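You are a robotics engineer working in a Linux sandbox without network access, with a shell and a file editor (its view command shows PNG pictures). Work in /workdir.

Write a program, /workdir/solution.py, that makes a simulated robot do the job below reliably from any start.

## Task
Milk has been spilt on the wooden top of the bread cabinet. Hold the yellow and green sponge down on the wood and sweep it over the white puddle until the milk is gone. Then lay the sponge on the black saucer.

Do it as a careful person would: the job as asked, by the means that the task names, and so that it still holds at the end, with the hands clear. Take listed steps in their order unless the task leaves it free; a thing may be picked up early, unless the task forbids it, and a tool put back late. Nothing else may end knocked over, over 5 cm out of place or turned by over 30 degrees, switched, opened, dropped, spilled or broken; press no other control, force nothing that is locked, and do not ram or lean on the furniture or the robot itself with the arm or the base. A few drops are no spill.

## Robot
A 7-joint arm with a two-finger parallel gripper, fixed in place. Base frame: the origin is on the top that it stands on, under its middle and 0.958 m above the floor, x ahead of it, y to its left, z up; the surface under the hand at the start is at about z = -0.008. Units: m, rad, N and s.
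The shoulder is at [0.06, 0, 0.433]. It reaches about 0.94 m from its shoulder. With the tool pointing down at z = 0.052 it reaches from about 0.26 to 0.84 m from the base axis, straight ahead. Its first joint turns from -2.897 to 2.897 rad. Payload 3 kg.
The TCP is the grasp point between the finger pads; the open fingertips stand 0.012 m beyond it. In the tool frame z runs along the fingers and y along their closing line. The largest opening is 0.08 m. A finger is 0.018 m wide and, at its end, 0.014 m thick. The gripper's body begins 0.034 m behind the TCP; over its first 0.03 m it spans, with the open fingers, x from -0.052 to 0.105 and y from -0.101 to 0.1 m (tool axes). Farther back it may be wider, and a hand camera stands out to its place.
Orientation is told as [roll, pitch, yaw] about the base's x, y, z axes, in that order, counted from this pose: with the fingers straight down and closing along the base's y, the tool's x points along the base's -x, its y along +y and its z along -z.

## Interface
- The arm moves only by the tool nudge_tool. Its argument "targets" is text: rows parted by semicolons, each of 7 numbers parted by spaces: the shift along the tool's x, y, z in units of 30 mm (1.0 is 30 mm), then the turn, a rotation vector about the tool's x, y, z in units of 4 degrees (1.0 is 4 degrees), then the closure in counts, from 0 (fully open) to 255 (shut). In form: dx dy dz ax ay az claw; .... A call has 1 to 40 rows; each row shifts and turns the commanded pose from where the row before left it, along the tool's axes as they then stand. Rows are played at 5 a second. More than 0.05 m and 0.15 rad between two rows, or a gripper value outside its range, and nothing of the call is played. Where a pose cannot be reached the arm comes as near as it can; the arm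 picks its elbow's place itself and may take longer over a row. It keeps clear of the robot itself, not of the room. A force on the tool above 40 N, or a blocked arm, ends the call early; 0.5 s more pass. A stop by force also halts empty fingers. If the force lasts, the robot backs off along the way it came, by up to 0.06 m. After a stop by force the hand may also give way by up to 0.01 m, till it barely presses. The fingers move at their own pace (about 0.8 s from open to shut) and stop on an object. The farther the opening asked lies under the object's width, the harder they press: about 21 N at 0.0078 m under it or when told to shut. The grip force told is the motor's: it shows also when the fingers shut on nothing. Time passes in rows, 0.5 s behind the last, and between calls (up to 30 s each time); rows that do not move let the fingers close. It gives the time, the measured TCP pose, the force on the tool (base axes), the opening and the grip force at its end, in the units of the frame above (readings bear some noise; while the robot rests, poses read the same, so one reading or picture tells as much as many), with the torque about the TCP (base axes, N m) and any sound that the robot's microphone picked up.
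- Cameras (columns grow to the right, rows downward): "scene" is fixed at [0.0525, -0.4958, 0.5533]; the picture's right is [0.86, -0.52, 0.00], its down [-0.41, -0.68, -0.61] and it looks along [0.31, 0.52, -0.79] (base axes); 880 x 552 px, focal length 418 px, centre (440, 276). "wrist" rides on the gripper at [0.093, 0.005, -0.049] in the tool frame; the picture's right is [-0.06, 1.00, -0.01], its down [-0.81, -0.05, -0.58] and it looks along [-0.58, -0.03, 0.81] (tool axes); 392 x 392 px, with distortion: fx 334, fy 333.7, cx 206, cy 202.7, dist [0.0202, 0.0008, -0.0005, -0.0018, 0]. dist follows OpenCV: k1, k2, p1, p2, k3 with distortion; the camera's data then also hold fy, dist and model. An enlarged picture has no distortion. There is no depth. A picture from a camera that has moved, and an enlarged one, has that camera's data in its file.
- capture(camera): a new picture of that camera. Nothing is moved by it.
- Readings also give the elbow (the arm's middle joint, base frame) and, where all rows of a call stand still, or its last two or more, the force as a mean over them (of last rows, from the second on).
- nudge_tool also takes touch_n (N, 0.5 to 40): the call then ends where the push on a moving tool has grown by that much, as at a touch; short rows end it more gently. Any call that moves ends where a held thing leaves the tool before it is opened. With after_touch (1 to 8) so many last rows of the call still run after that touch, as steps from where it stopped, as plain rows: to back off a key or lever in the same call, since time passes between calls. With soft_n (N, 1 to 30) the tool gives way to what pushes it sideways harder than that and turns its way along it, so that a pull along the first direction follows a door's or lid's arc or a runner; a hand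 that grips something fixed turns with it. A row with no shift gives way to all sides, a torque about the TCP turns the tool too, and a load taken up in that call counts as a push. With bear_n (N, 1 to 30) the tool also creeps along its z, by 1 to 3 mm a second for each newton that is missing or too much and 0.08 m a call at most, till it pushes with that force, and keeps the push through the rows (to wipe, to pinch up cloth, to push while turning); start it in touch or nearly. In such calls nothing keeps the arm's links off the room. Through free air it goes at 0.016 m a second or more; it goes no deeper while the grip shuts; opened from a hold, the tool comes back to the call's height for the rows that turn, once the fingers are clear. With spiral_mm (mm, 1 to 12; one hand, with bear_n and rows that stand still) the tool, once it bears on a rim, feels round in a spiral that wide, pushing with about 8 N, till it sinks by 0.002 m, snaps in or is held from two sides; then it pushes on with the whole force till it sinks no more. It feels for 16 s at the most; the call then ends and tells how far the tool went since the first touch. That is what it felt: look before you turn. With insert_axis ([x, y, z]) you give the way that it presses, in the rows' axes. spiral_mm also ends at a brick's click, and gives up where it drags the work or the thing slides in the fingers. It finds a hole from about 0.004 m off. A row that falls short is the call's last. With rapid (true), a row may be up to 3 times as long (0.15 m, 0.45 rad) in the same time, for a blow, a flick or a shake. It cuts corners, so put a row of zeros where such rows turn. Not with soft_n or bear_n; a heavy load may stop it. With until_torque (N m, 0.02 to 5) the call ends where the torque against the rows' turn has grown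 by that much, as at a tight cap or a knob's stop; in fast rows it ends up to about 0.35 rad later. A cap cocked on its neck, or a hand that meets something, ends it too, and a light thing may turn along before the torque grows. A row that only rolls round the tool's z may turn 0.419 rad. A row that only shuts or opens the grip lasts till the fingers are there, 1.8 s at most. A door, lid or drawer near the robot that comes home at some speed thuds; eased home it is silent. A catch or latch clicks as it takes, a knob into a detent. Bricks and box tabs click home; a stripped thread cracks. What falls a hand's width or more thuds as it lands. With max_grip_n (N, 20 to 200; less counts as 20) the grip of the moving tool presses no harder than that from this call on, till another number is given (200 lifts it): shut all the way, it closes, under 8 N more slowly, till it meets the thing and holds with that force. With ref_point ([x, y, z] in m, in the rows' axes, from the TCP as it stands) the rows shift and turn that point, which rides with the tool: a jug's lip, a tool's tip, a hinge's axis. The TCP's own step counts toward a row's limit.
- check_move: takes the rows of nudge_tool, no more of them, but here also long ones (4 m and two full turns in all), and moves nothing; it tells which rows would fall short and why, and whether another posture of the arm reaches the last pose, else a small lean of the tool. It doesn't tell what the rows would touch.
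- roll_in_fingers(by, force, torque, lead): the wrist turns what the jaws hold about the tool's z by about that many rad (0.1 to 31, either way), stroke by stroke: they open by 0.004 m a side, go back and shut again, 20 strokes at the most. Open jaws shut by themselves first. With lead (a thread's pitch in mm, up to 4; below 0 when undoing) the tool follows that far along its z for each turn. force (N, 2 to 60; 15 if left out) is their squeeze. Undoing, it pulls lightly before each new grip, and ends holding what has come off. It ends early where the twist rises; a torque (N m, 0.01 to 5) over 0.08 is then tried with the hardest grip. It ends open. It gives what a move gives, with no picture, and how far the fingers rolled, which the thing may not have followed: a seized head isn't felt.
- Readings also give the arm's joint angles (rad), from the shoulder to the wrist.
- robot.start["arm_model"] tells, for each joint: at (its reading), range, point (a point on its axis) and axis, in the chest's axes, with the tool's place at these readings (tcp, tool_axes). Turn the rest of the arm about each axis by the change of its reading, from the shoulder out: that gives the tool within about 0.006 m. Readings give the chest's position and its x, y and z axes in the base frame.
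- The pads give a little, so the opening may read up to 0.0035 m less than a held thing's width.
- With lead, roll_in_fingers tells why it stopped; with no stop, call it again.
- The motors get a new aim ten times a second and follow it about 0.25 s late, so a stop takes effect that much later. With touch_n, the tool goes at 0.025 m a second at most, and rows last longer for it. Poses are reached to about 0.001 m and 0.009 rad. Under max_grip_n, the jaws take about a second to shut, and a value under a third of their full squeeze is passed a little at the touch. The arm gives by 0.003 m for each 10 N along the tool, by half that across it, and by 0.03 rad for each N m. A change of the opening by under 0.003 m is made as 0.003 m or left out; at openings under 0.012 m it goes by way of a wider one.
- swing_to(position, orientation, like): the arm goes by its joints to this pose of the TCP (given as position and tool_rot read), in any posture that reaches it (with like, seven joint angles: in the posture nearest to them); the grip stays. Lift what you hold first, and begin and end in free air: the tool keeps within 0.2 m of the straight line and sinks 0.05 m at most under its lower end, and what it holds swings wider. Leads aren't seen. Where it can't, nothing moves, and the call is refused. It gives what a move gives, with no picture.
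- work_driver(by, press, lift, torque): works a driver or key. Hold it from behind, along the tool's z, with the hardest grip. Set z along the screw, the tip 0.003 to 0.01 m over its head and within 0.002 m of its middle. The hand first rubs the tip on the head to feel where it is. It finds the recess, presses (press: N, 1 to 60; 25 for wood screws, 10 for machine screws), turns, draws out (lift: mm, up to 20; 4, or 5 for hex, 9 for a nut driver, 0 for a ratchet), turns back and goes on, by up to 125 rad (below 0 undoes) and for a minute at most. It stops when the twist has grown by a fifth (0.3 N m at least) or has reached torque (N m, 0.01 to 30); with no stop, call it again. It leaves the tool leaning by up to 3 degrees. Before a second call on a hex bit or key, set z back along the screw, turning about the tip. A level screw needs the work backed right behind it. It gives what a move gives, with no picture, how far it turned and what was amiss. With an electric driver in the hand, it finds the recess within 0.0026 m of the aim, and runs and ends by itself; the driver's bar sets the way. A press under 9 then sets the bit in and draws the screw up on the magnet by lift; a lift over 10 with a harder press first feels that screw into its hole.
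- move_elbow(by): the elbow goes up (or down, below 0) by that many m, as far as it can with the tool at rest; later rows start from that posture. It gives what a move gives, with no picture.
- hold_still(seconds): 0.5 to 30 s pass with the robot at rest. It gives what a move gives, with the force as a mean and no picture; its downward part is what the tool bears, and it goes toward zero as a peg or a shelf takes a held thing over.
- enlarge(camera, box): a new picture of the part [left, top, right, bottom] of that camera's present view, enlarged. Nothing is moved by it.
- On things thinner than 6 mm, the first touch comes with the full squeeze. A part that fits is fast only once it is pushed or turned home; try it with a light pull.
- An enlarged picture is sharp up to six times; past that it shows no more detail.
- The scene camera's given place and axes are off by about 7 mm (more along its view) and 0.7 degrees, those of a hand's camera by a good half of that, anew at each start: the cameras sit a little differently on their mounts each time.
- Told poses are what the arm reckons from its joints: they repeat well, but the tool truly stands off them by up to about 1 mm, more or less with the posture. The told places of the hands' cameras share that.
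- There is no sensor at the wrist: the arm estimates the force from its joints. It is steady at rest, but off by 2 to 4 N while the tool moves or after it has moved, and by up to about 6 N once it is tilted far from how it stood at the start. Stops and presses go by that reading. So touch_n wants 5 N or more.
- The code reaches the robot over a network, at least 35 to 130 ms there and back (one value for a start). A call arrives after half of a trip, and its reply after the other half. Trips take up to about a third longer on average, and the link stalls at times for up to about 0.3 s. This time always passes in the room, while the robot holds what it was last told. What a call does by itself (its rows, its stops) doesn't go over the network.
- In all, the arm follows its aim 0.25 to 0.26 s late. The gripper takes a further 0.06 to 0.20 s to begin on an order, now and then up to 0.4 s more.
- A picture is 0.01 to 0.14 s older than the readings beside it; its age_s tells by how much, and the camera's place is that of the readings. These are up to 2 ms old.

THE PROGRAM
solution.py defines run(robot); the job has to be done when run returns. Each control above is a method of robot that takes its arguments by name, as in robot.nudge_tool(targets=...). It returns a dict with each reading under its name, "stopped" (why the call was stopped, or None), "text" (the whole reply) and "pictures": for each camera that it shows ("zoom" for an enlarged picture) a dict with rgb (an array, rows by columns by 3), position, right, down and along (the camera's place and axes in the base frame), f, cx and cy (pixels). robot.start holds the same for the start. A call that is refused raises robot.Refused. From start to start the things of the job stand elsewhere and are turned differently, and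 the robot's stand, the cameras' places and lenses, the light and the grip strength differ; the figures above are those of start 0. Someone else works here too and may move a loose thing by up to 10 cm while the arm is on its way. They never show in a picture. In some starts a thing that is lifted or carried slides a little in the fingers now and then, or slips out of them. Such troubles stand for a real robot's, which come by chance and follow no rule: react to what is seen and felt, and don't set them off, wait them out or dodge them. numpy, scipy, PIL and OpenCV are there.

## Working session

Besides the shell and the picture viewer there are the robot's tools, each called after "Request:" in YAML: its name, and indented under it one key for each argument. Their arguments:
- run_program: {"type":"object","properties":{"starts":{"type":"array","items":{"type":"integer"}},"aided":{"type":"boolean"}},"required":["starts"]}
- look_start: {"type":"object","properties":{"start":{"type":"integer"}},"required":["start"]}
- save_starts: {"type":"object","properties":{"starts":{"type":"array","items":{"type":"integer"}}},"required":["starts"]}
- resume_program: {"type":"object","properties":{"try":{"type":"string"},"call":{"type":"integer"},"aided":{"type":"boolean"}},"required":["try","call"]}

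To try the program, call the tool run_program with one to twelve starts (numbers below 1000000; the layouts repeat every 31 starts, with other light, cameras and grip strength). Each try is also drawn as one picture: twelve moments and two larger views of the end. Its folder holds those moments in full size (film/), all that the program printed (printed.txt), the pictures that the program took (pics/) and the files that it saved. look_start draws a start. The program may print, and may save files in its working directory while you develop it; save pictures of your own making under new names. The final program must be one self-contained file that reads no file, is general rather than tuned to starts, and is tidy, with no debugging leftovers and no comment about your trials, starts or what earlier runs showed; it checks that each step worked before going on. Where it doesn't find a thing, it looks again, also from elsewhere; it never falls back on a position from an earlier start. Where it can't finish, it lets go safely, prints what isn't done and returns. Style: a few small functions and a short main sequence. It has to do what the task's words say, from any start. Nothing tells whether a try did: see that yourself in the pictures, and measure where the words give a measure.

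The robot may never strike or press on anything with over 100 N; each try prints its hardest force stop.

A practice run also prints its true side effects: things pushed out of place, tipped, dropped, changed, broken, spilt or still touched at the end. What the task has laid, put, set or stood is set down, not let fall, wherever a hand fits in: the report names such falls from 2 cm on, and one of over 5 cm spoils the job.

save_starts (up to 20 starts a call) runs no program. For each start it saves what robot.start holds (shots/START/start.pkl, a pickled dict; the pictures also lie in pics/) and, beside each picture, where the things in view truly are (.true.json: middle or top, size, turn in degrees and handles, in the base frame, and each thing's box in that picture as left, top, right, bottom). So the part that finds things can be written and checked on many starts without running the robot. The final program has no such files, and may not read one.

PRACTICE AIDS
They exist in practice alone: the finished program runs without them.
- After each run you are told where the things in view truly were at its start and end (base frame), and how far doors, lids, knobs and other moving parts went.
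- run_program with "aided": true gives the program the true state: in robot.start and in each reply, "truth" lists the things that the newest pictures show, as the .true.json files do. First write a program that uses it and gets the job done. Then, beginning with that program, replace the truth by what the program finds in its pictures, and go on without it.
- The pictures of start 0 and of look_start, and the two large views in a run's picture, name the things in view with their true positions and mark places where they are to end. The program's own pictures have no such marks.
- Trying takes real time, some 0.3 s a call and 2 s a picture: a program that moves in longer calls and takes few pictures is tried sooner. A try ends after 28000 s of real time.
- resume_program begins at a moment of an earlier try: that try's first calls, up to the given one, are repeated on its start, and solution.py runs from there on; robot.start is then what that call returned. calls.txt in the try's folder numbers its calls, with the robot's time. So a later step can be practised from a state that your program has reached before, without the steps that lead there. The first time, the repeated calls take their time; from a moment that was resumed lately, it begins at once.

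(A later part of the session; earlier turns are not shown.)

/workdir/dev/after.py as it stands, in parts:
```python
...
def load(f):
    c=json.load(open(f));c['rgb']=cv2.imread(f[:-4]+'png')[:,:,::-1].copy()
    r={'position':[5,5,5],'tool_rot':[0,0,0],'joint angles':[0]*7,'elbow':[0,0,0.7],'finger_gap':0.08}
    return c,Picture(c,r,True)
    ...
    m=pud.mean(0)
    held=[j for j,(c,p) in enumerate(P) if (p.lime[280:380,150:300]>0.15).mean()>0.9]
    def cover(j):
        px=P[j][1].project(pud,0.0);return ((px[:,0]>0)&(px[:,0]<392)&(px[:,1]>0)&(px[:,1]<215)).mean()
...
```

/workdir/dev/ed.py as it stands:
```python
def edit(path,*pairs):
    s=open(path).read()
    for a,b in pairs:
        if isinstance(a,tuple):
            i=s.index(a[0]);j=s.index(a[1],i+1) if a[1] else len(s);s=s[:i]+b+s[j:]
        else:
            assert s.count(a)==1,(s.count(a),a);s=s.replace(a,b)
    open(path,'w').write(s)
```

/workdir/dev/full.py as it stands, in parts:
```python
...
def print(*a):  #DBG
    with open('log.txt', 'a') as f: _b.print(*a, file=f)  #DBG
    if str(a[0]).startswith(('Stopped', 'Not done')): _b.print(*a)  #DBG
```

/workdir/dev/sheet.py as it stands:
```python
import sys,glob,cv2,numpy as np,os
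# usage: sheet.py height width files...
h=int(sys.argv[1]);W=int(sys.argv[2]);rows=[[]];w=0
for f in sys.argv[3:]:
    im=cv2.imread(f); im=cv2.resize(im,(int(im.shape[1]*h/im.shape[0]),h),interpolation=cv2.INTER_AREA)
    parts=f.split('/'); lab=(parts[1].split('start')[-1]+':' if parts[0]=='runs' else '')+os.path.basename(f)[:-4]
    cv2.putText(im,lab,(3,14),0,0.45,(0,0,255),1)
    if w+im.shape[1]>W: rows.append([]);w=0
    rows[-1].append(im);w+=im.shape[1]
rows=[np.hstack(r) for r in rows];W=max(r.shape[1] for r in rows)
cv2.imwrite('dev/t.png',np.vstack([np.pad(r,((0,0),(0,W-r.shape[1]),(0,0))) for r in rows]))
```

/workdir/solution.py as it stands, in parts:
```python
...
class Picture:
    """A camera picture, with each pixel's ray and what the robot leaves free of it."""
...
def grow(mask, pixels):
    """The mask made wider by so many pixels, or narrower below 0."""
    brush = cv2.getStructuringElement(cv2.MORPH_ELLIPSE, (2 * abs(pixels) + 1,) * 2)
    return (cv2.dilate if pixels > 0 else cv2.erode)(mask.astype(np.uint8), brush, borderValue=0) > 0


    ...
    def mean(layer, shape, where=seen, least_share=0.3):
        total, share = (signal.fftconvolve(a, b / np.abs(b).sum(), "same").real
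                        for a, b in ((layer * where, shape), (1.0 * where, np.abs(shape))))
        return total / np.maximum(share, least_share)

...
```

View /workdir/dev/after_061.png

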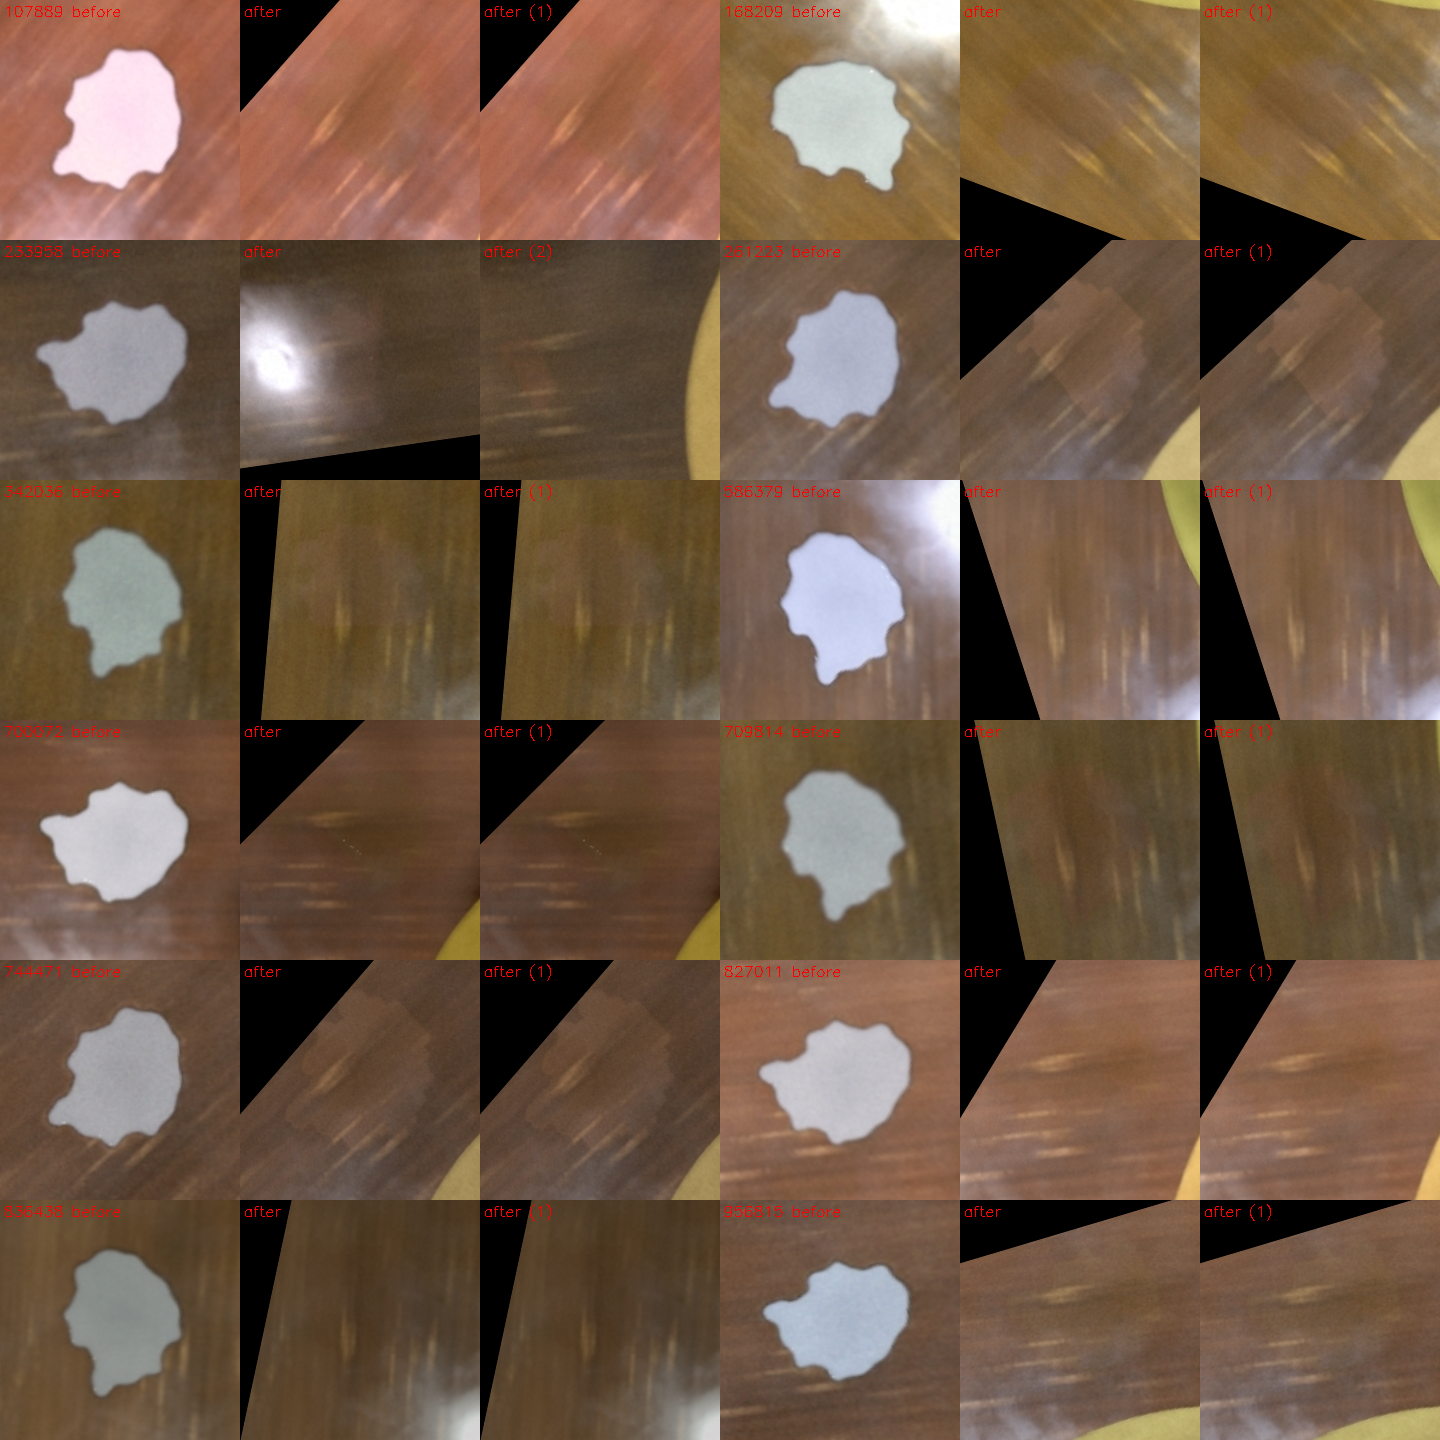

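View /workdir/dev/after_063.png

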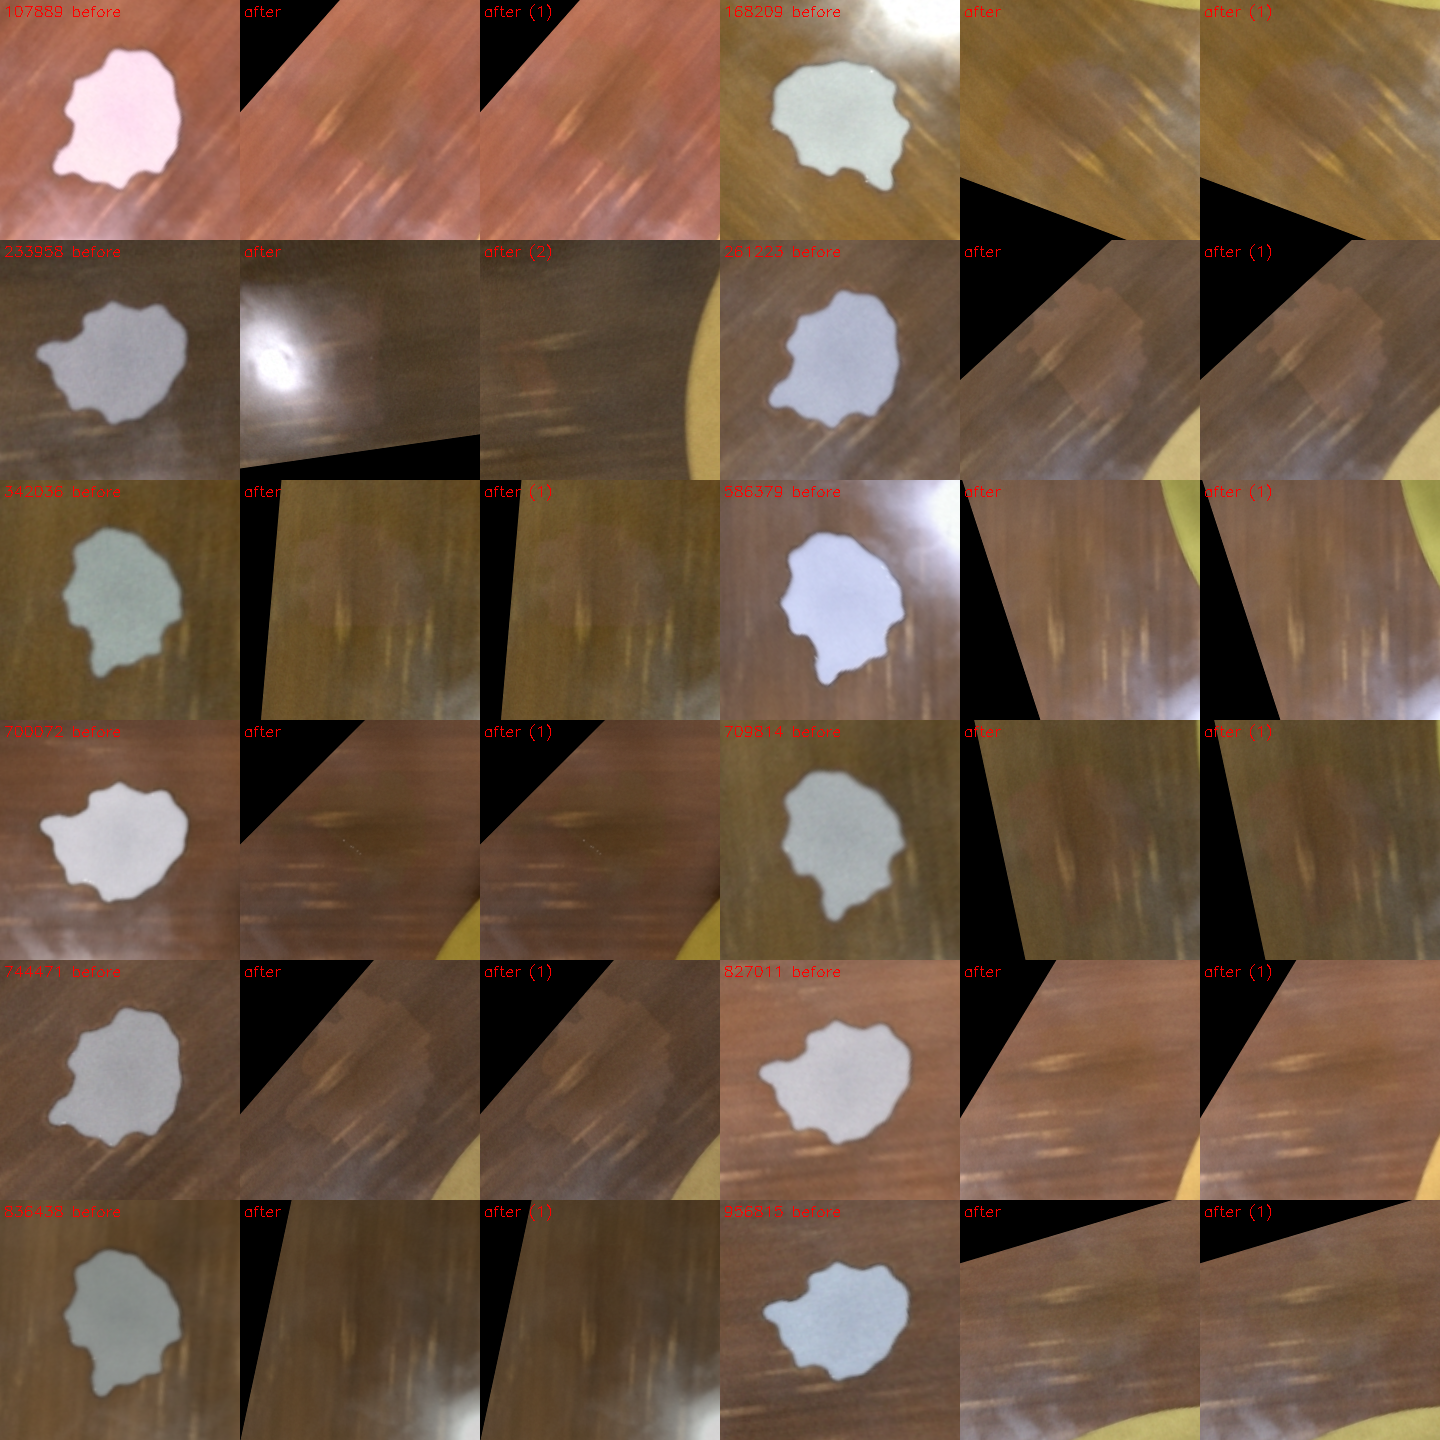

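```bash
cd /workdir && rm dev/after_061.png dev/after_063.png && python3 - <<'E'
import sys; sys.path.insert(0,'dev')
from ed import edit
edit('dev/after.py',
("    held=[j for j,(c,p) in enumerate(P) if (p.lime[280:380,150:300]>0.15).mean()>0.9]\n",
 """    A=[f for f in sorted(glob.glob(d+'/pics/*.json')) if '/000_' not in f];T=[float(l.split()[1]) for l in open(d+'/calls.txt') if 'capture' in l]
    w=F.index(A[np.flatnonzero(np.diff(T)>25)[-1]+1]);held=list(range(w-1,len(F)-3))
"""))
E
for r in 061 063; do rm -f dev/t.png; python3 dev/after.py runs/${r}_* >/dev/null; mv dev/t.png dev/after_$r.png; done; python3 - <<'E'
import glob,json,cv2,numpy as np
exec(open('solution.py').read())
r={'position':[5,5,5],'tool_rot':[0,0,0],'joint angles':[0]*7,'elbow':[0,0,0.7],'finger_gap':0.08}
for d in ('runs/061_start554034','runs/063_start898665'):
    for f in sorted(glob.glob(d+'/pics/*wrist.json'))[3:]:
        c=json.load(open(f));c['rgb']=cv2.imread(f[:-4]+'png')[:,:,::-1].copy();p=Picture(c,r,True)
        g=grow(p.greenness>0.1,-3)
        if g.sum()>3000: print(f[5:],g.sum(),np.median(c['rgb'][g],0),np.percentile(p.lime[g],[5,50,95]).round(2),np.percentile(p.greenness[g],[5,50]).round(2))
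E
python3 dev/sheet.py 392 1600 $(ls runs/061_start554034/pics/*wrist.png | tail -7 | head -4) $(ls runs/063_start898665/pics/*wrist.png | tail -7 | head -4)
```

```text
061_start554034/pics/022_wrist.json 12344 [ 70. 108.  86.] [0.5  0.59 0.72] [0.26 0.31]
061_start554034/pics/036_wrist.json 30872 [59. 87. 70.] [0.42 0.6  0.75] [0.23 0.33]
061_start554034/pics/040_wrist.json 29037 [60. 87. 69.] [0.41 0.59 0.73] [0.22 0.33]
061_start554034/pics/049_wrist.json 29231 [53. 76. 62.] [0.27 0.44 0.74] [0.15 0.24]
061_start554034/pics/065_wrist.json 28440 [57. 79. 66.] [0.26 0.43 0.73] [0.13 0.21]
061_start554034/pics/070_wrist.json 28082 [63. 86. 74.] [0.25 0.4  0.71] [0.13 0.19]
061_start554034/pics/073_wrist.json 27229 [46. 65. 53.] [0.26 0.41 0.7 ] [0.15 0.24]
061_start554034/pics/079_wrist.json 27475 [47. 64. 50.] [0.32 0.49 0.81] [0.17 0.26]
061_start554034/pics/093_wrist.json 10013 [ 71. 101.  82.] [0.42 0.51 0.61] [0.22 0.28]
063_start898665/pics/010_wrist.json 6465 [ 71. 134.  95.] [0.71 0.84 0.94] [0.43 0.49]
063_start898665/pics/017_wrist.json 16975 [49. 95. 66.] [0.73 0.86 0.97] [0.44 0.52]
063_start898665/pics/020_wrist.json 28960 [ 71. 121.  92.] [0.49 0.66 0.86] [0.31 0.39]
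063_start898665/pics/030_wrist.json 28235 [ 66. 113.  87.] [0.39 0.61 0.85] [0.24 0.34]
063_start898665/pics/052_wrist.json 28026 [58. 98. 75.] [0.35 0.59 0.83] [0.18 0.36]
063_start898665/pics/056_wrist.json 27981 [56. 90. 72.] [0.37 0.61 0.85] [0.2  0.35]
063_start898665/pics/059_wrist.json 28025 [49. 79. 62.] [0.38 0.62 0.86] [0.21 0.36]
063_start898665/pics/074_wrist.json 12334 [ 65. 115.  84.] [0.6  0.75 0.88] [0.36 0.44]177943 rough
```

View /workdir/dev/after_061.png

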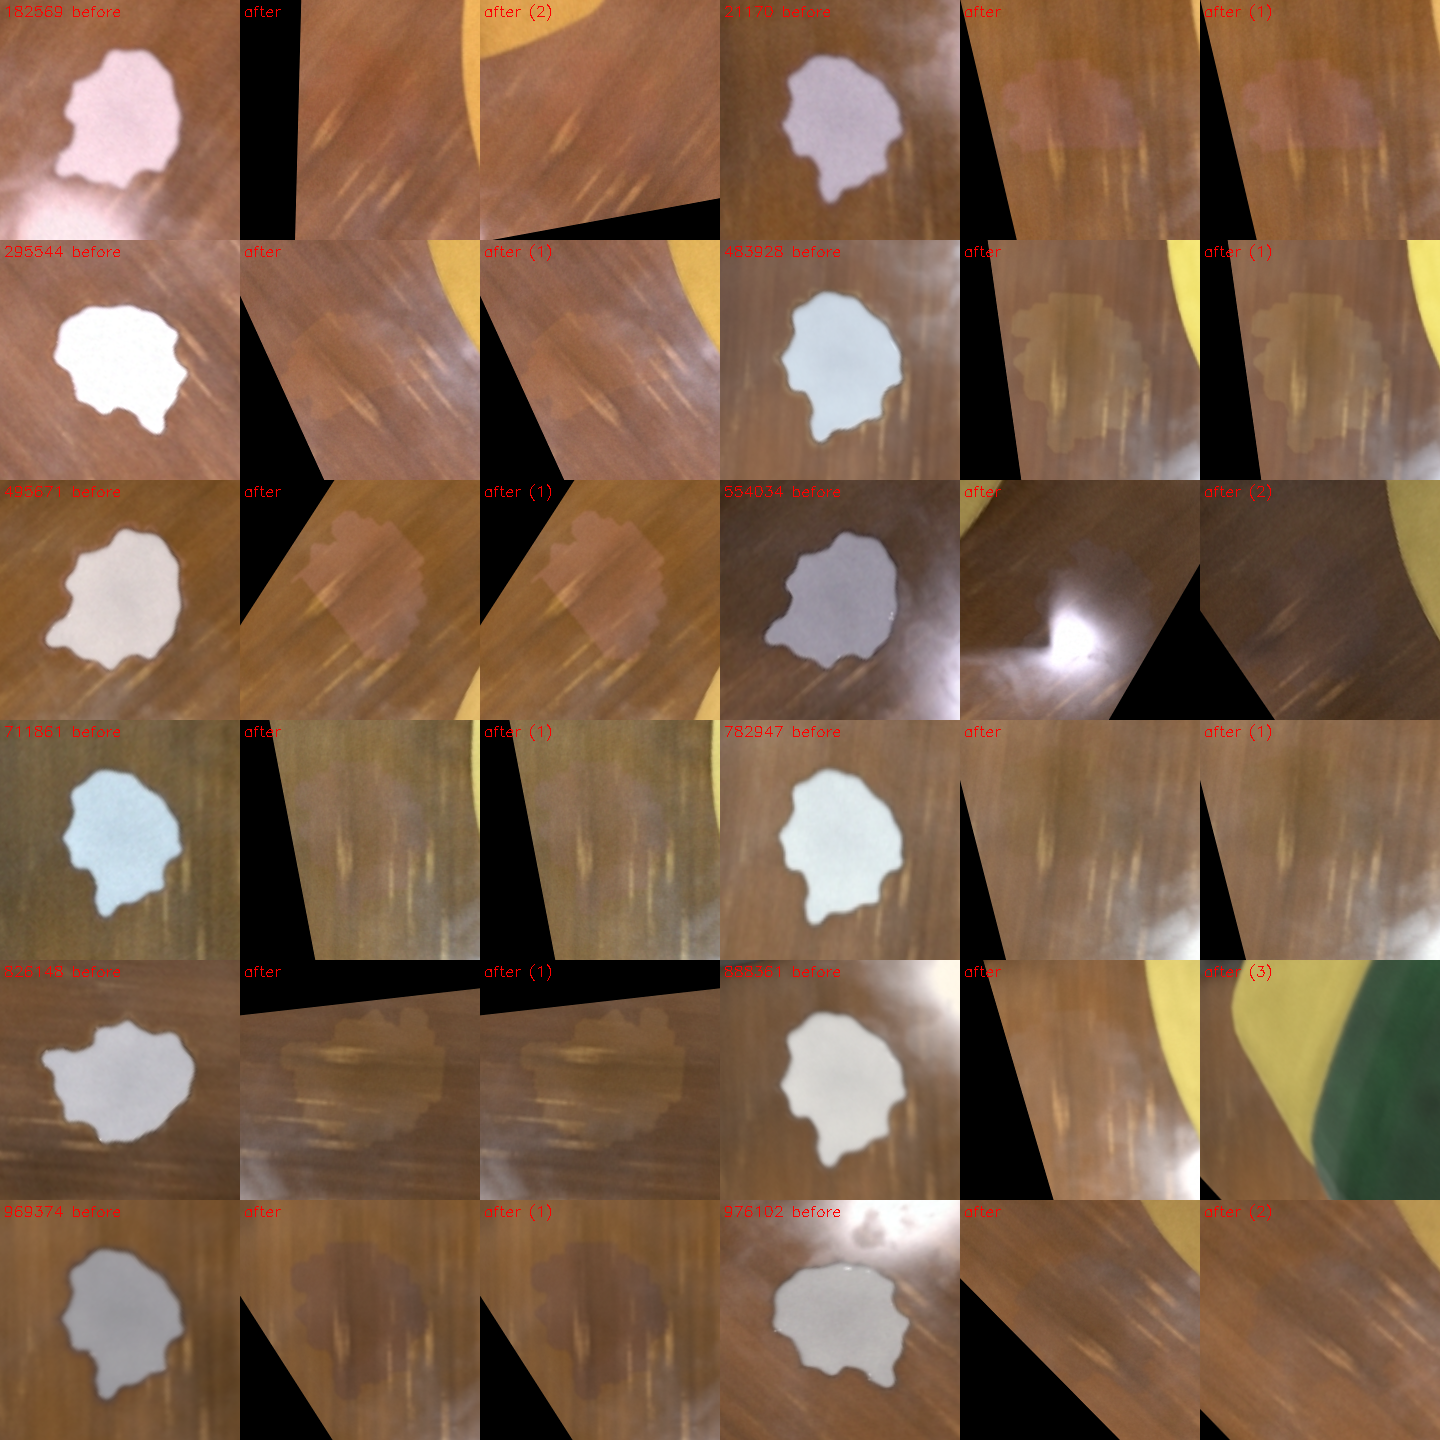

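View /workdir/dev/after_063.png

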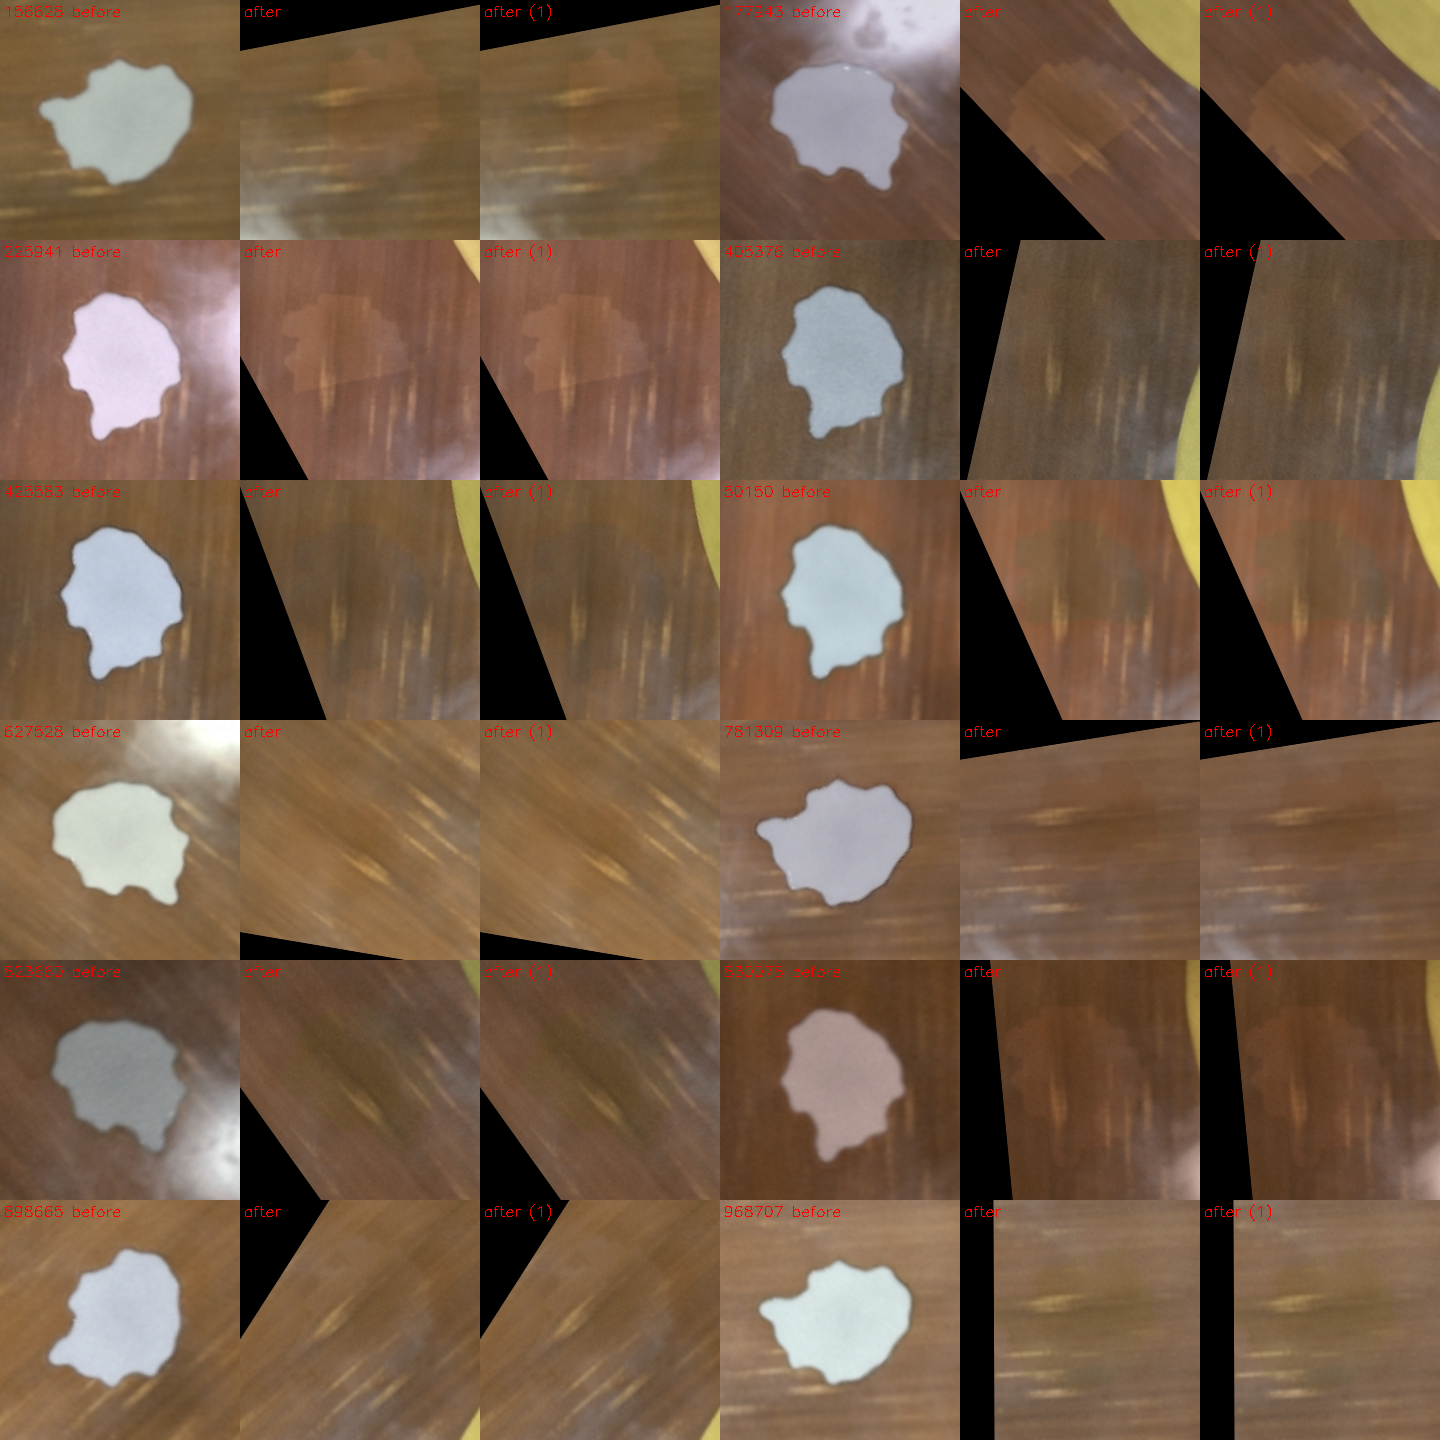

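View /workdir/dev/t.png

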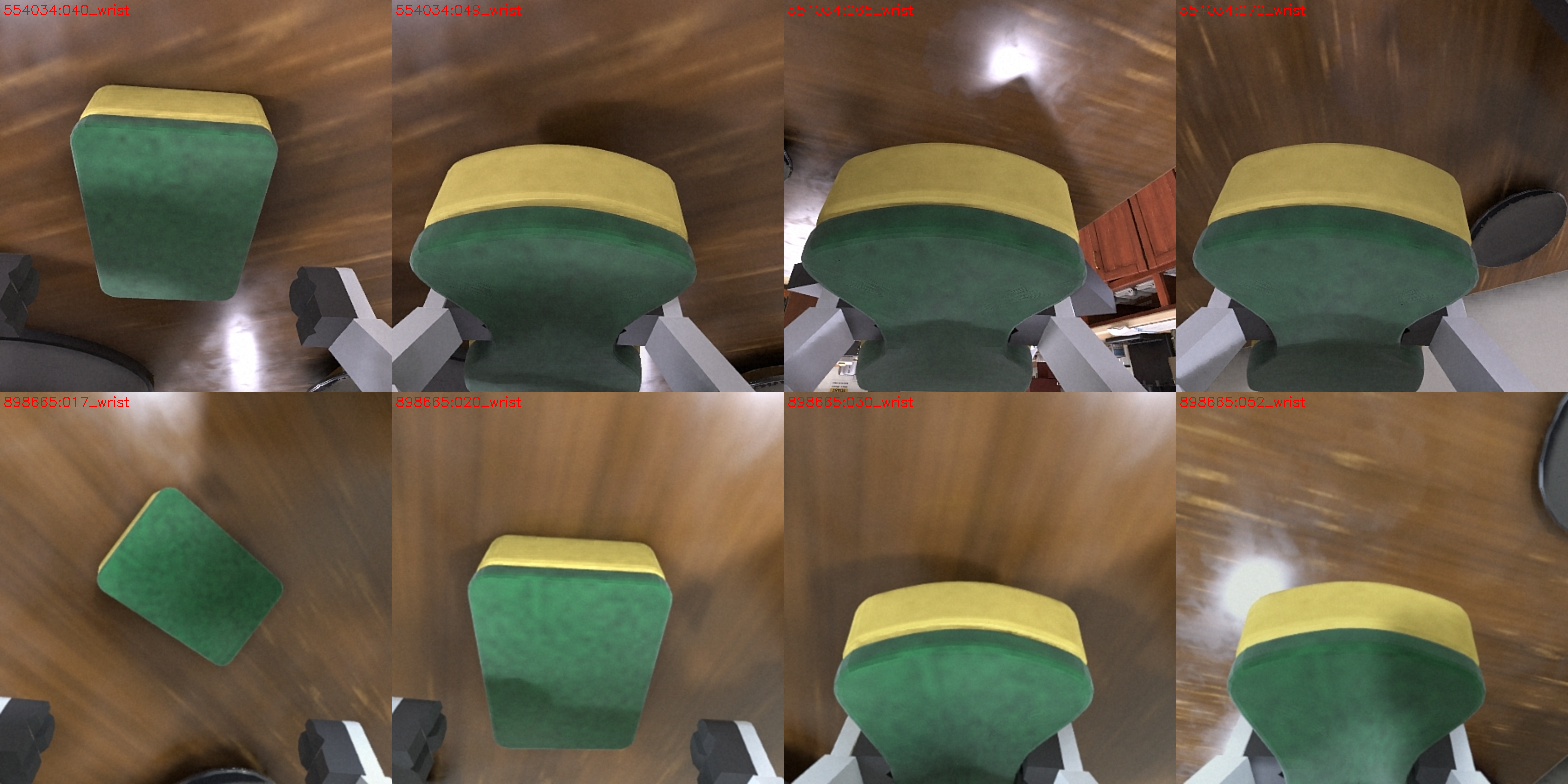

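```bash
cd /workdir && md5sum solution.py dev/final_d.py && python -c "import ast;ast.parse(open('solution.py').read());print('parses')"
```

```text
9e14988cf3e1e6110792589e22e33fd0  solution.py
9e14988cf3e1e6110792589e22e33fd0  dev/final_d.py
parses
```

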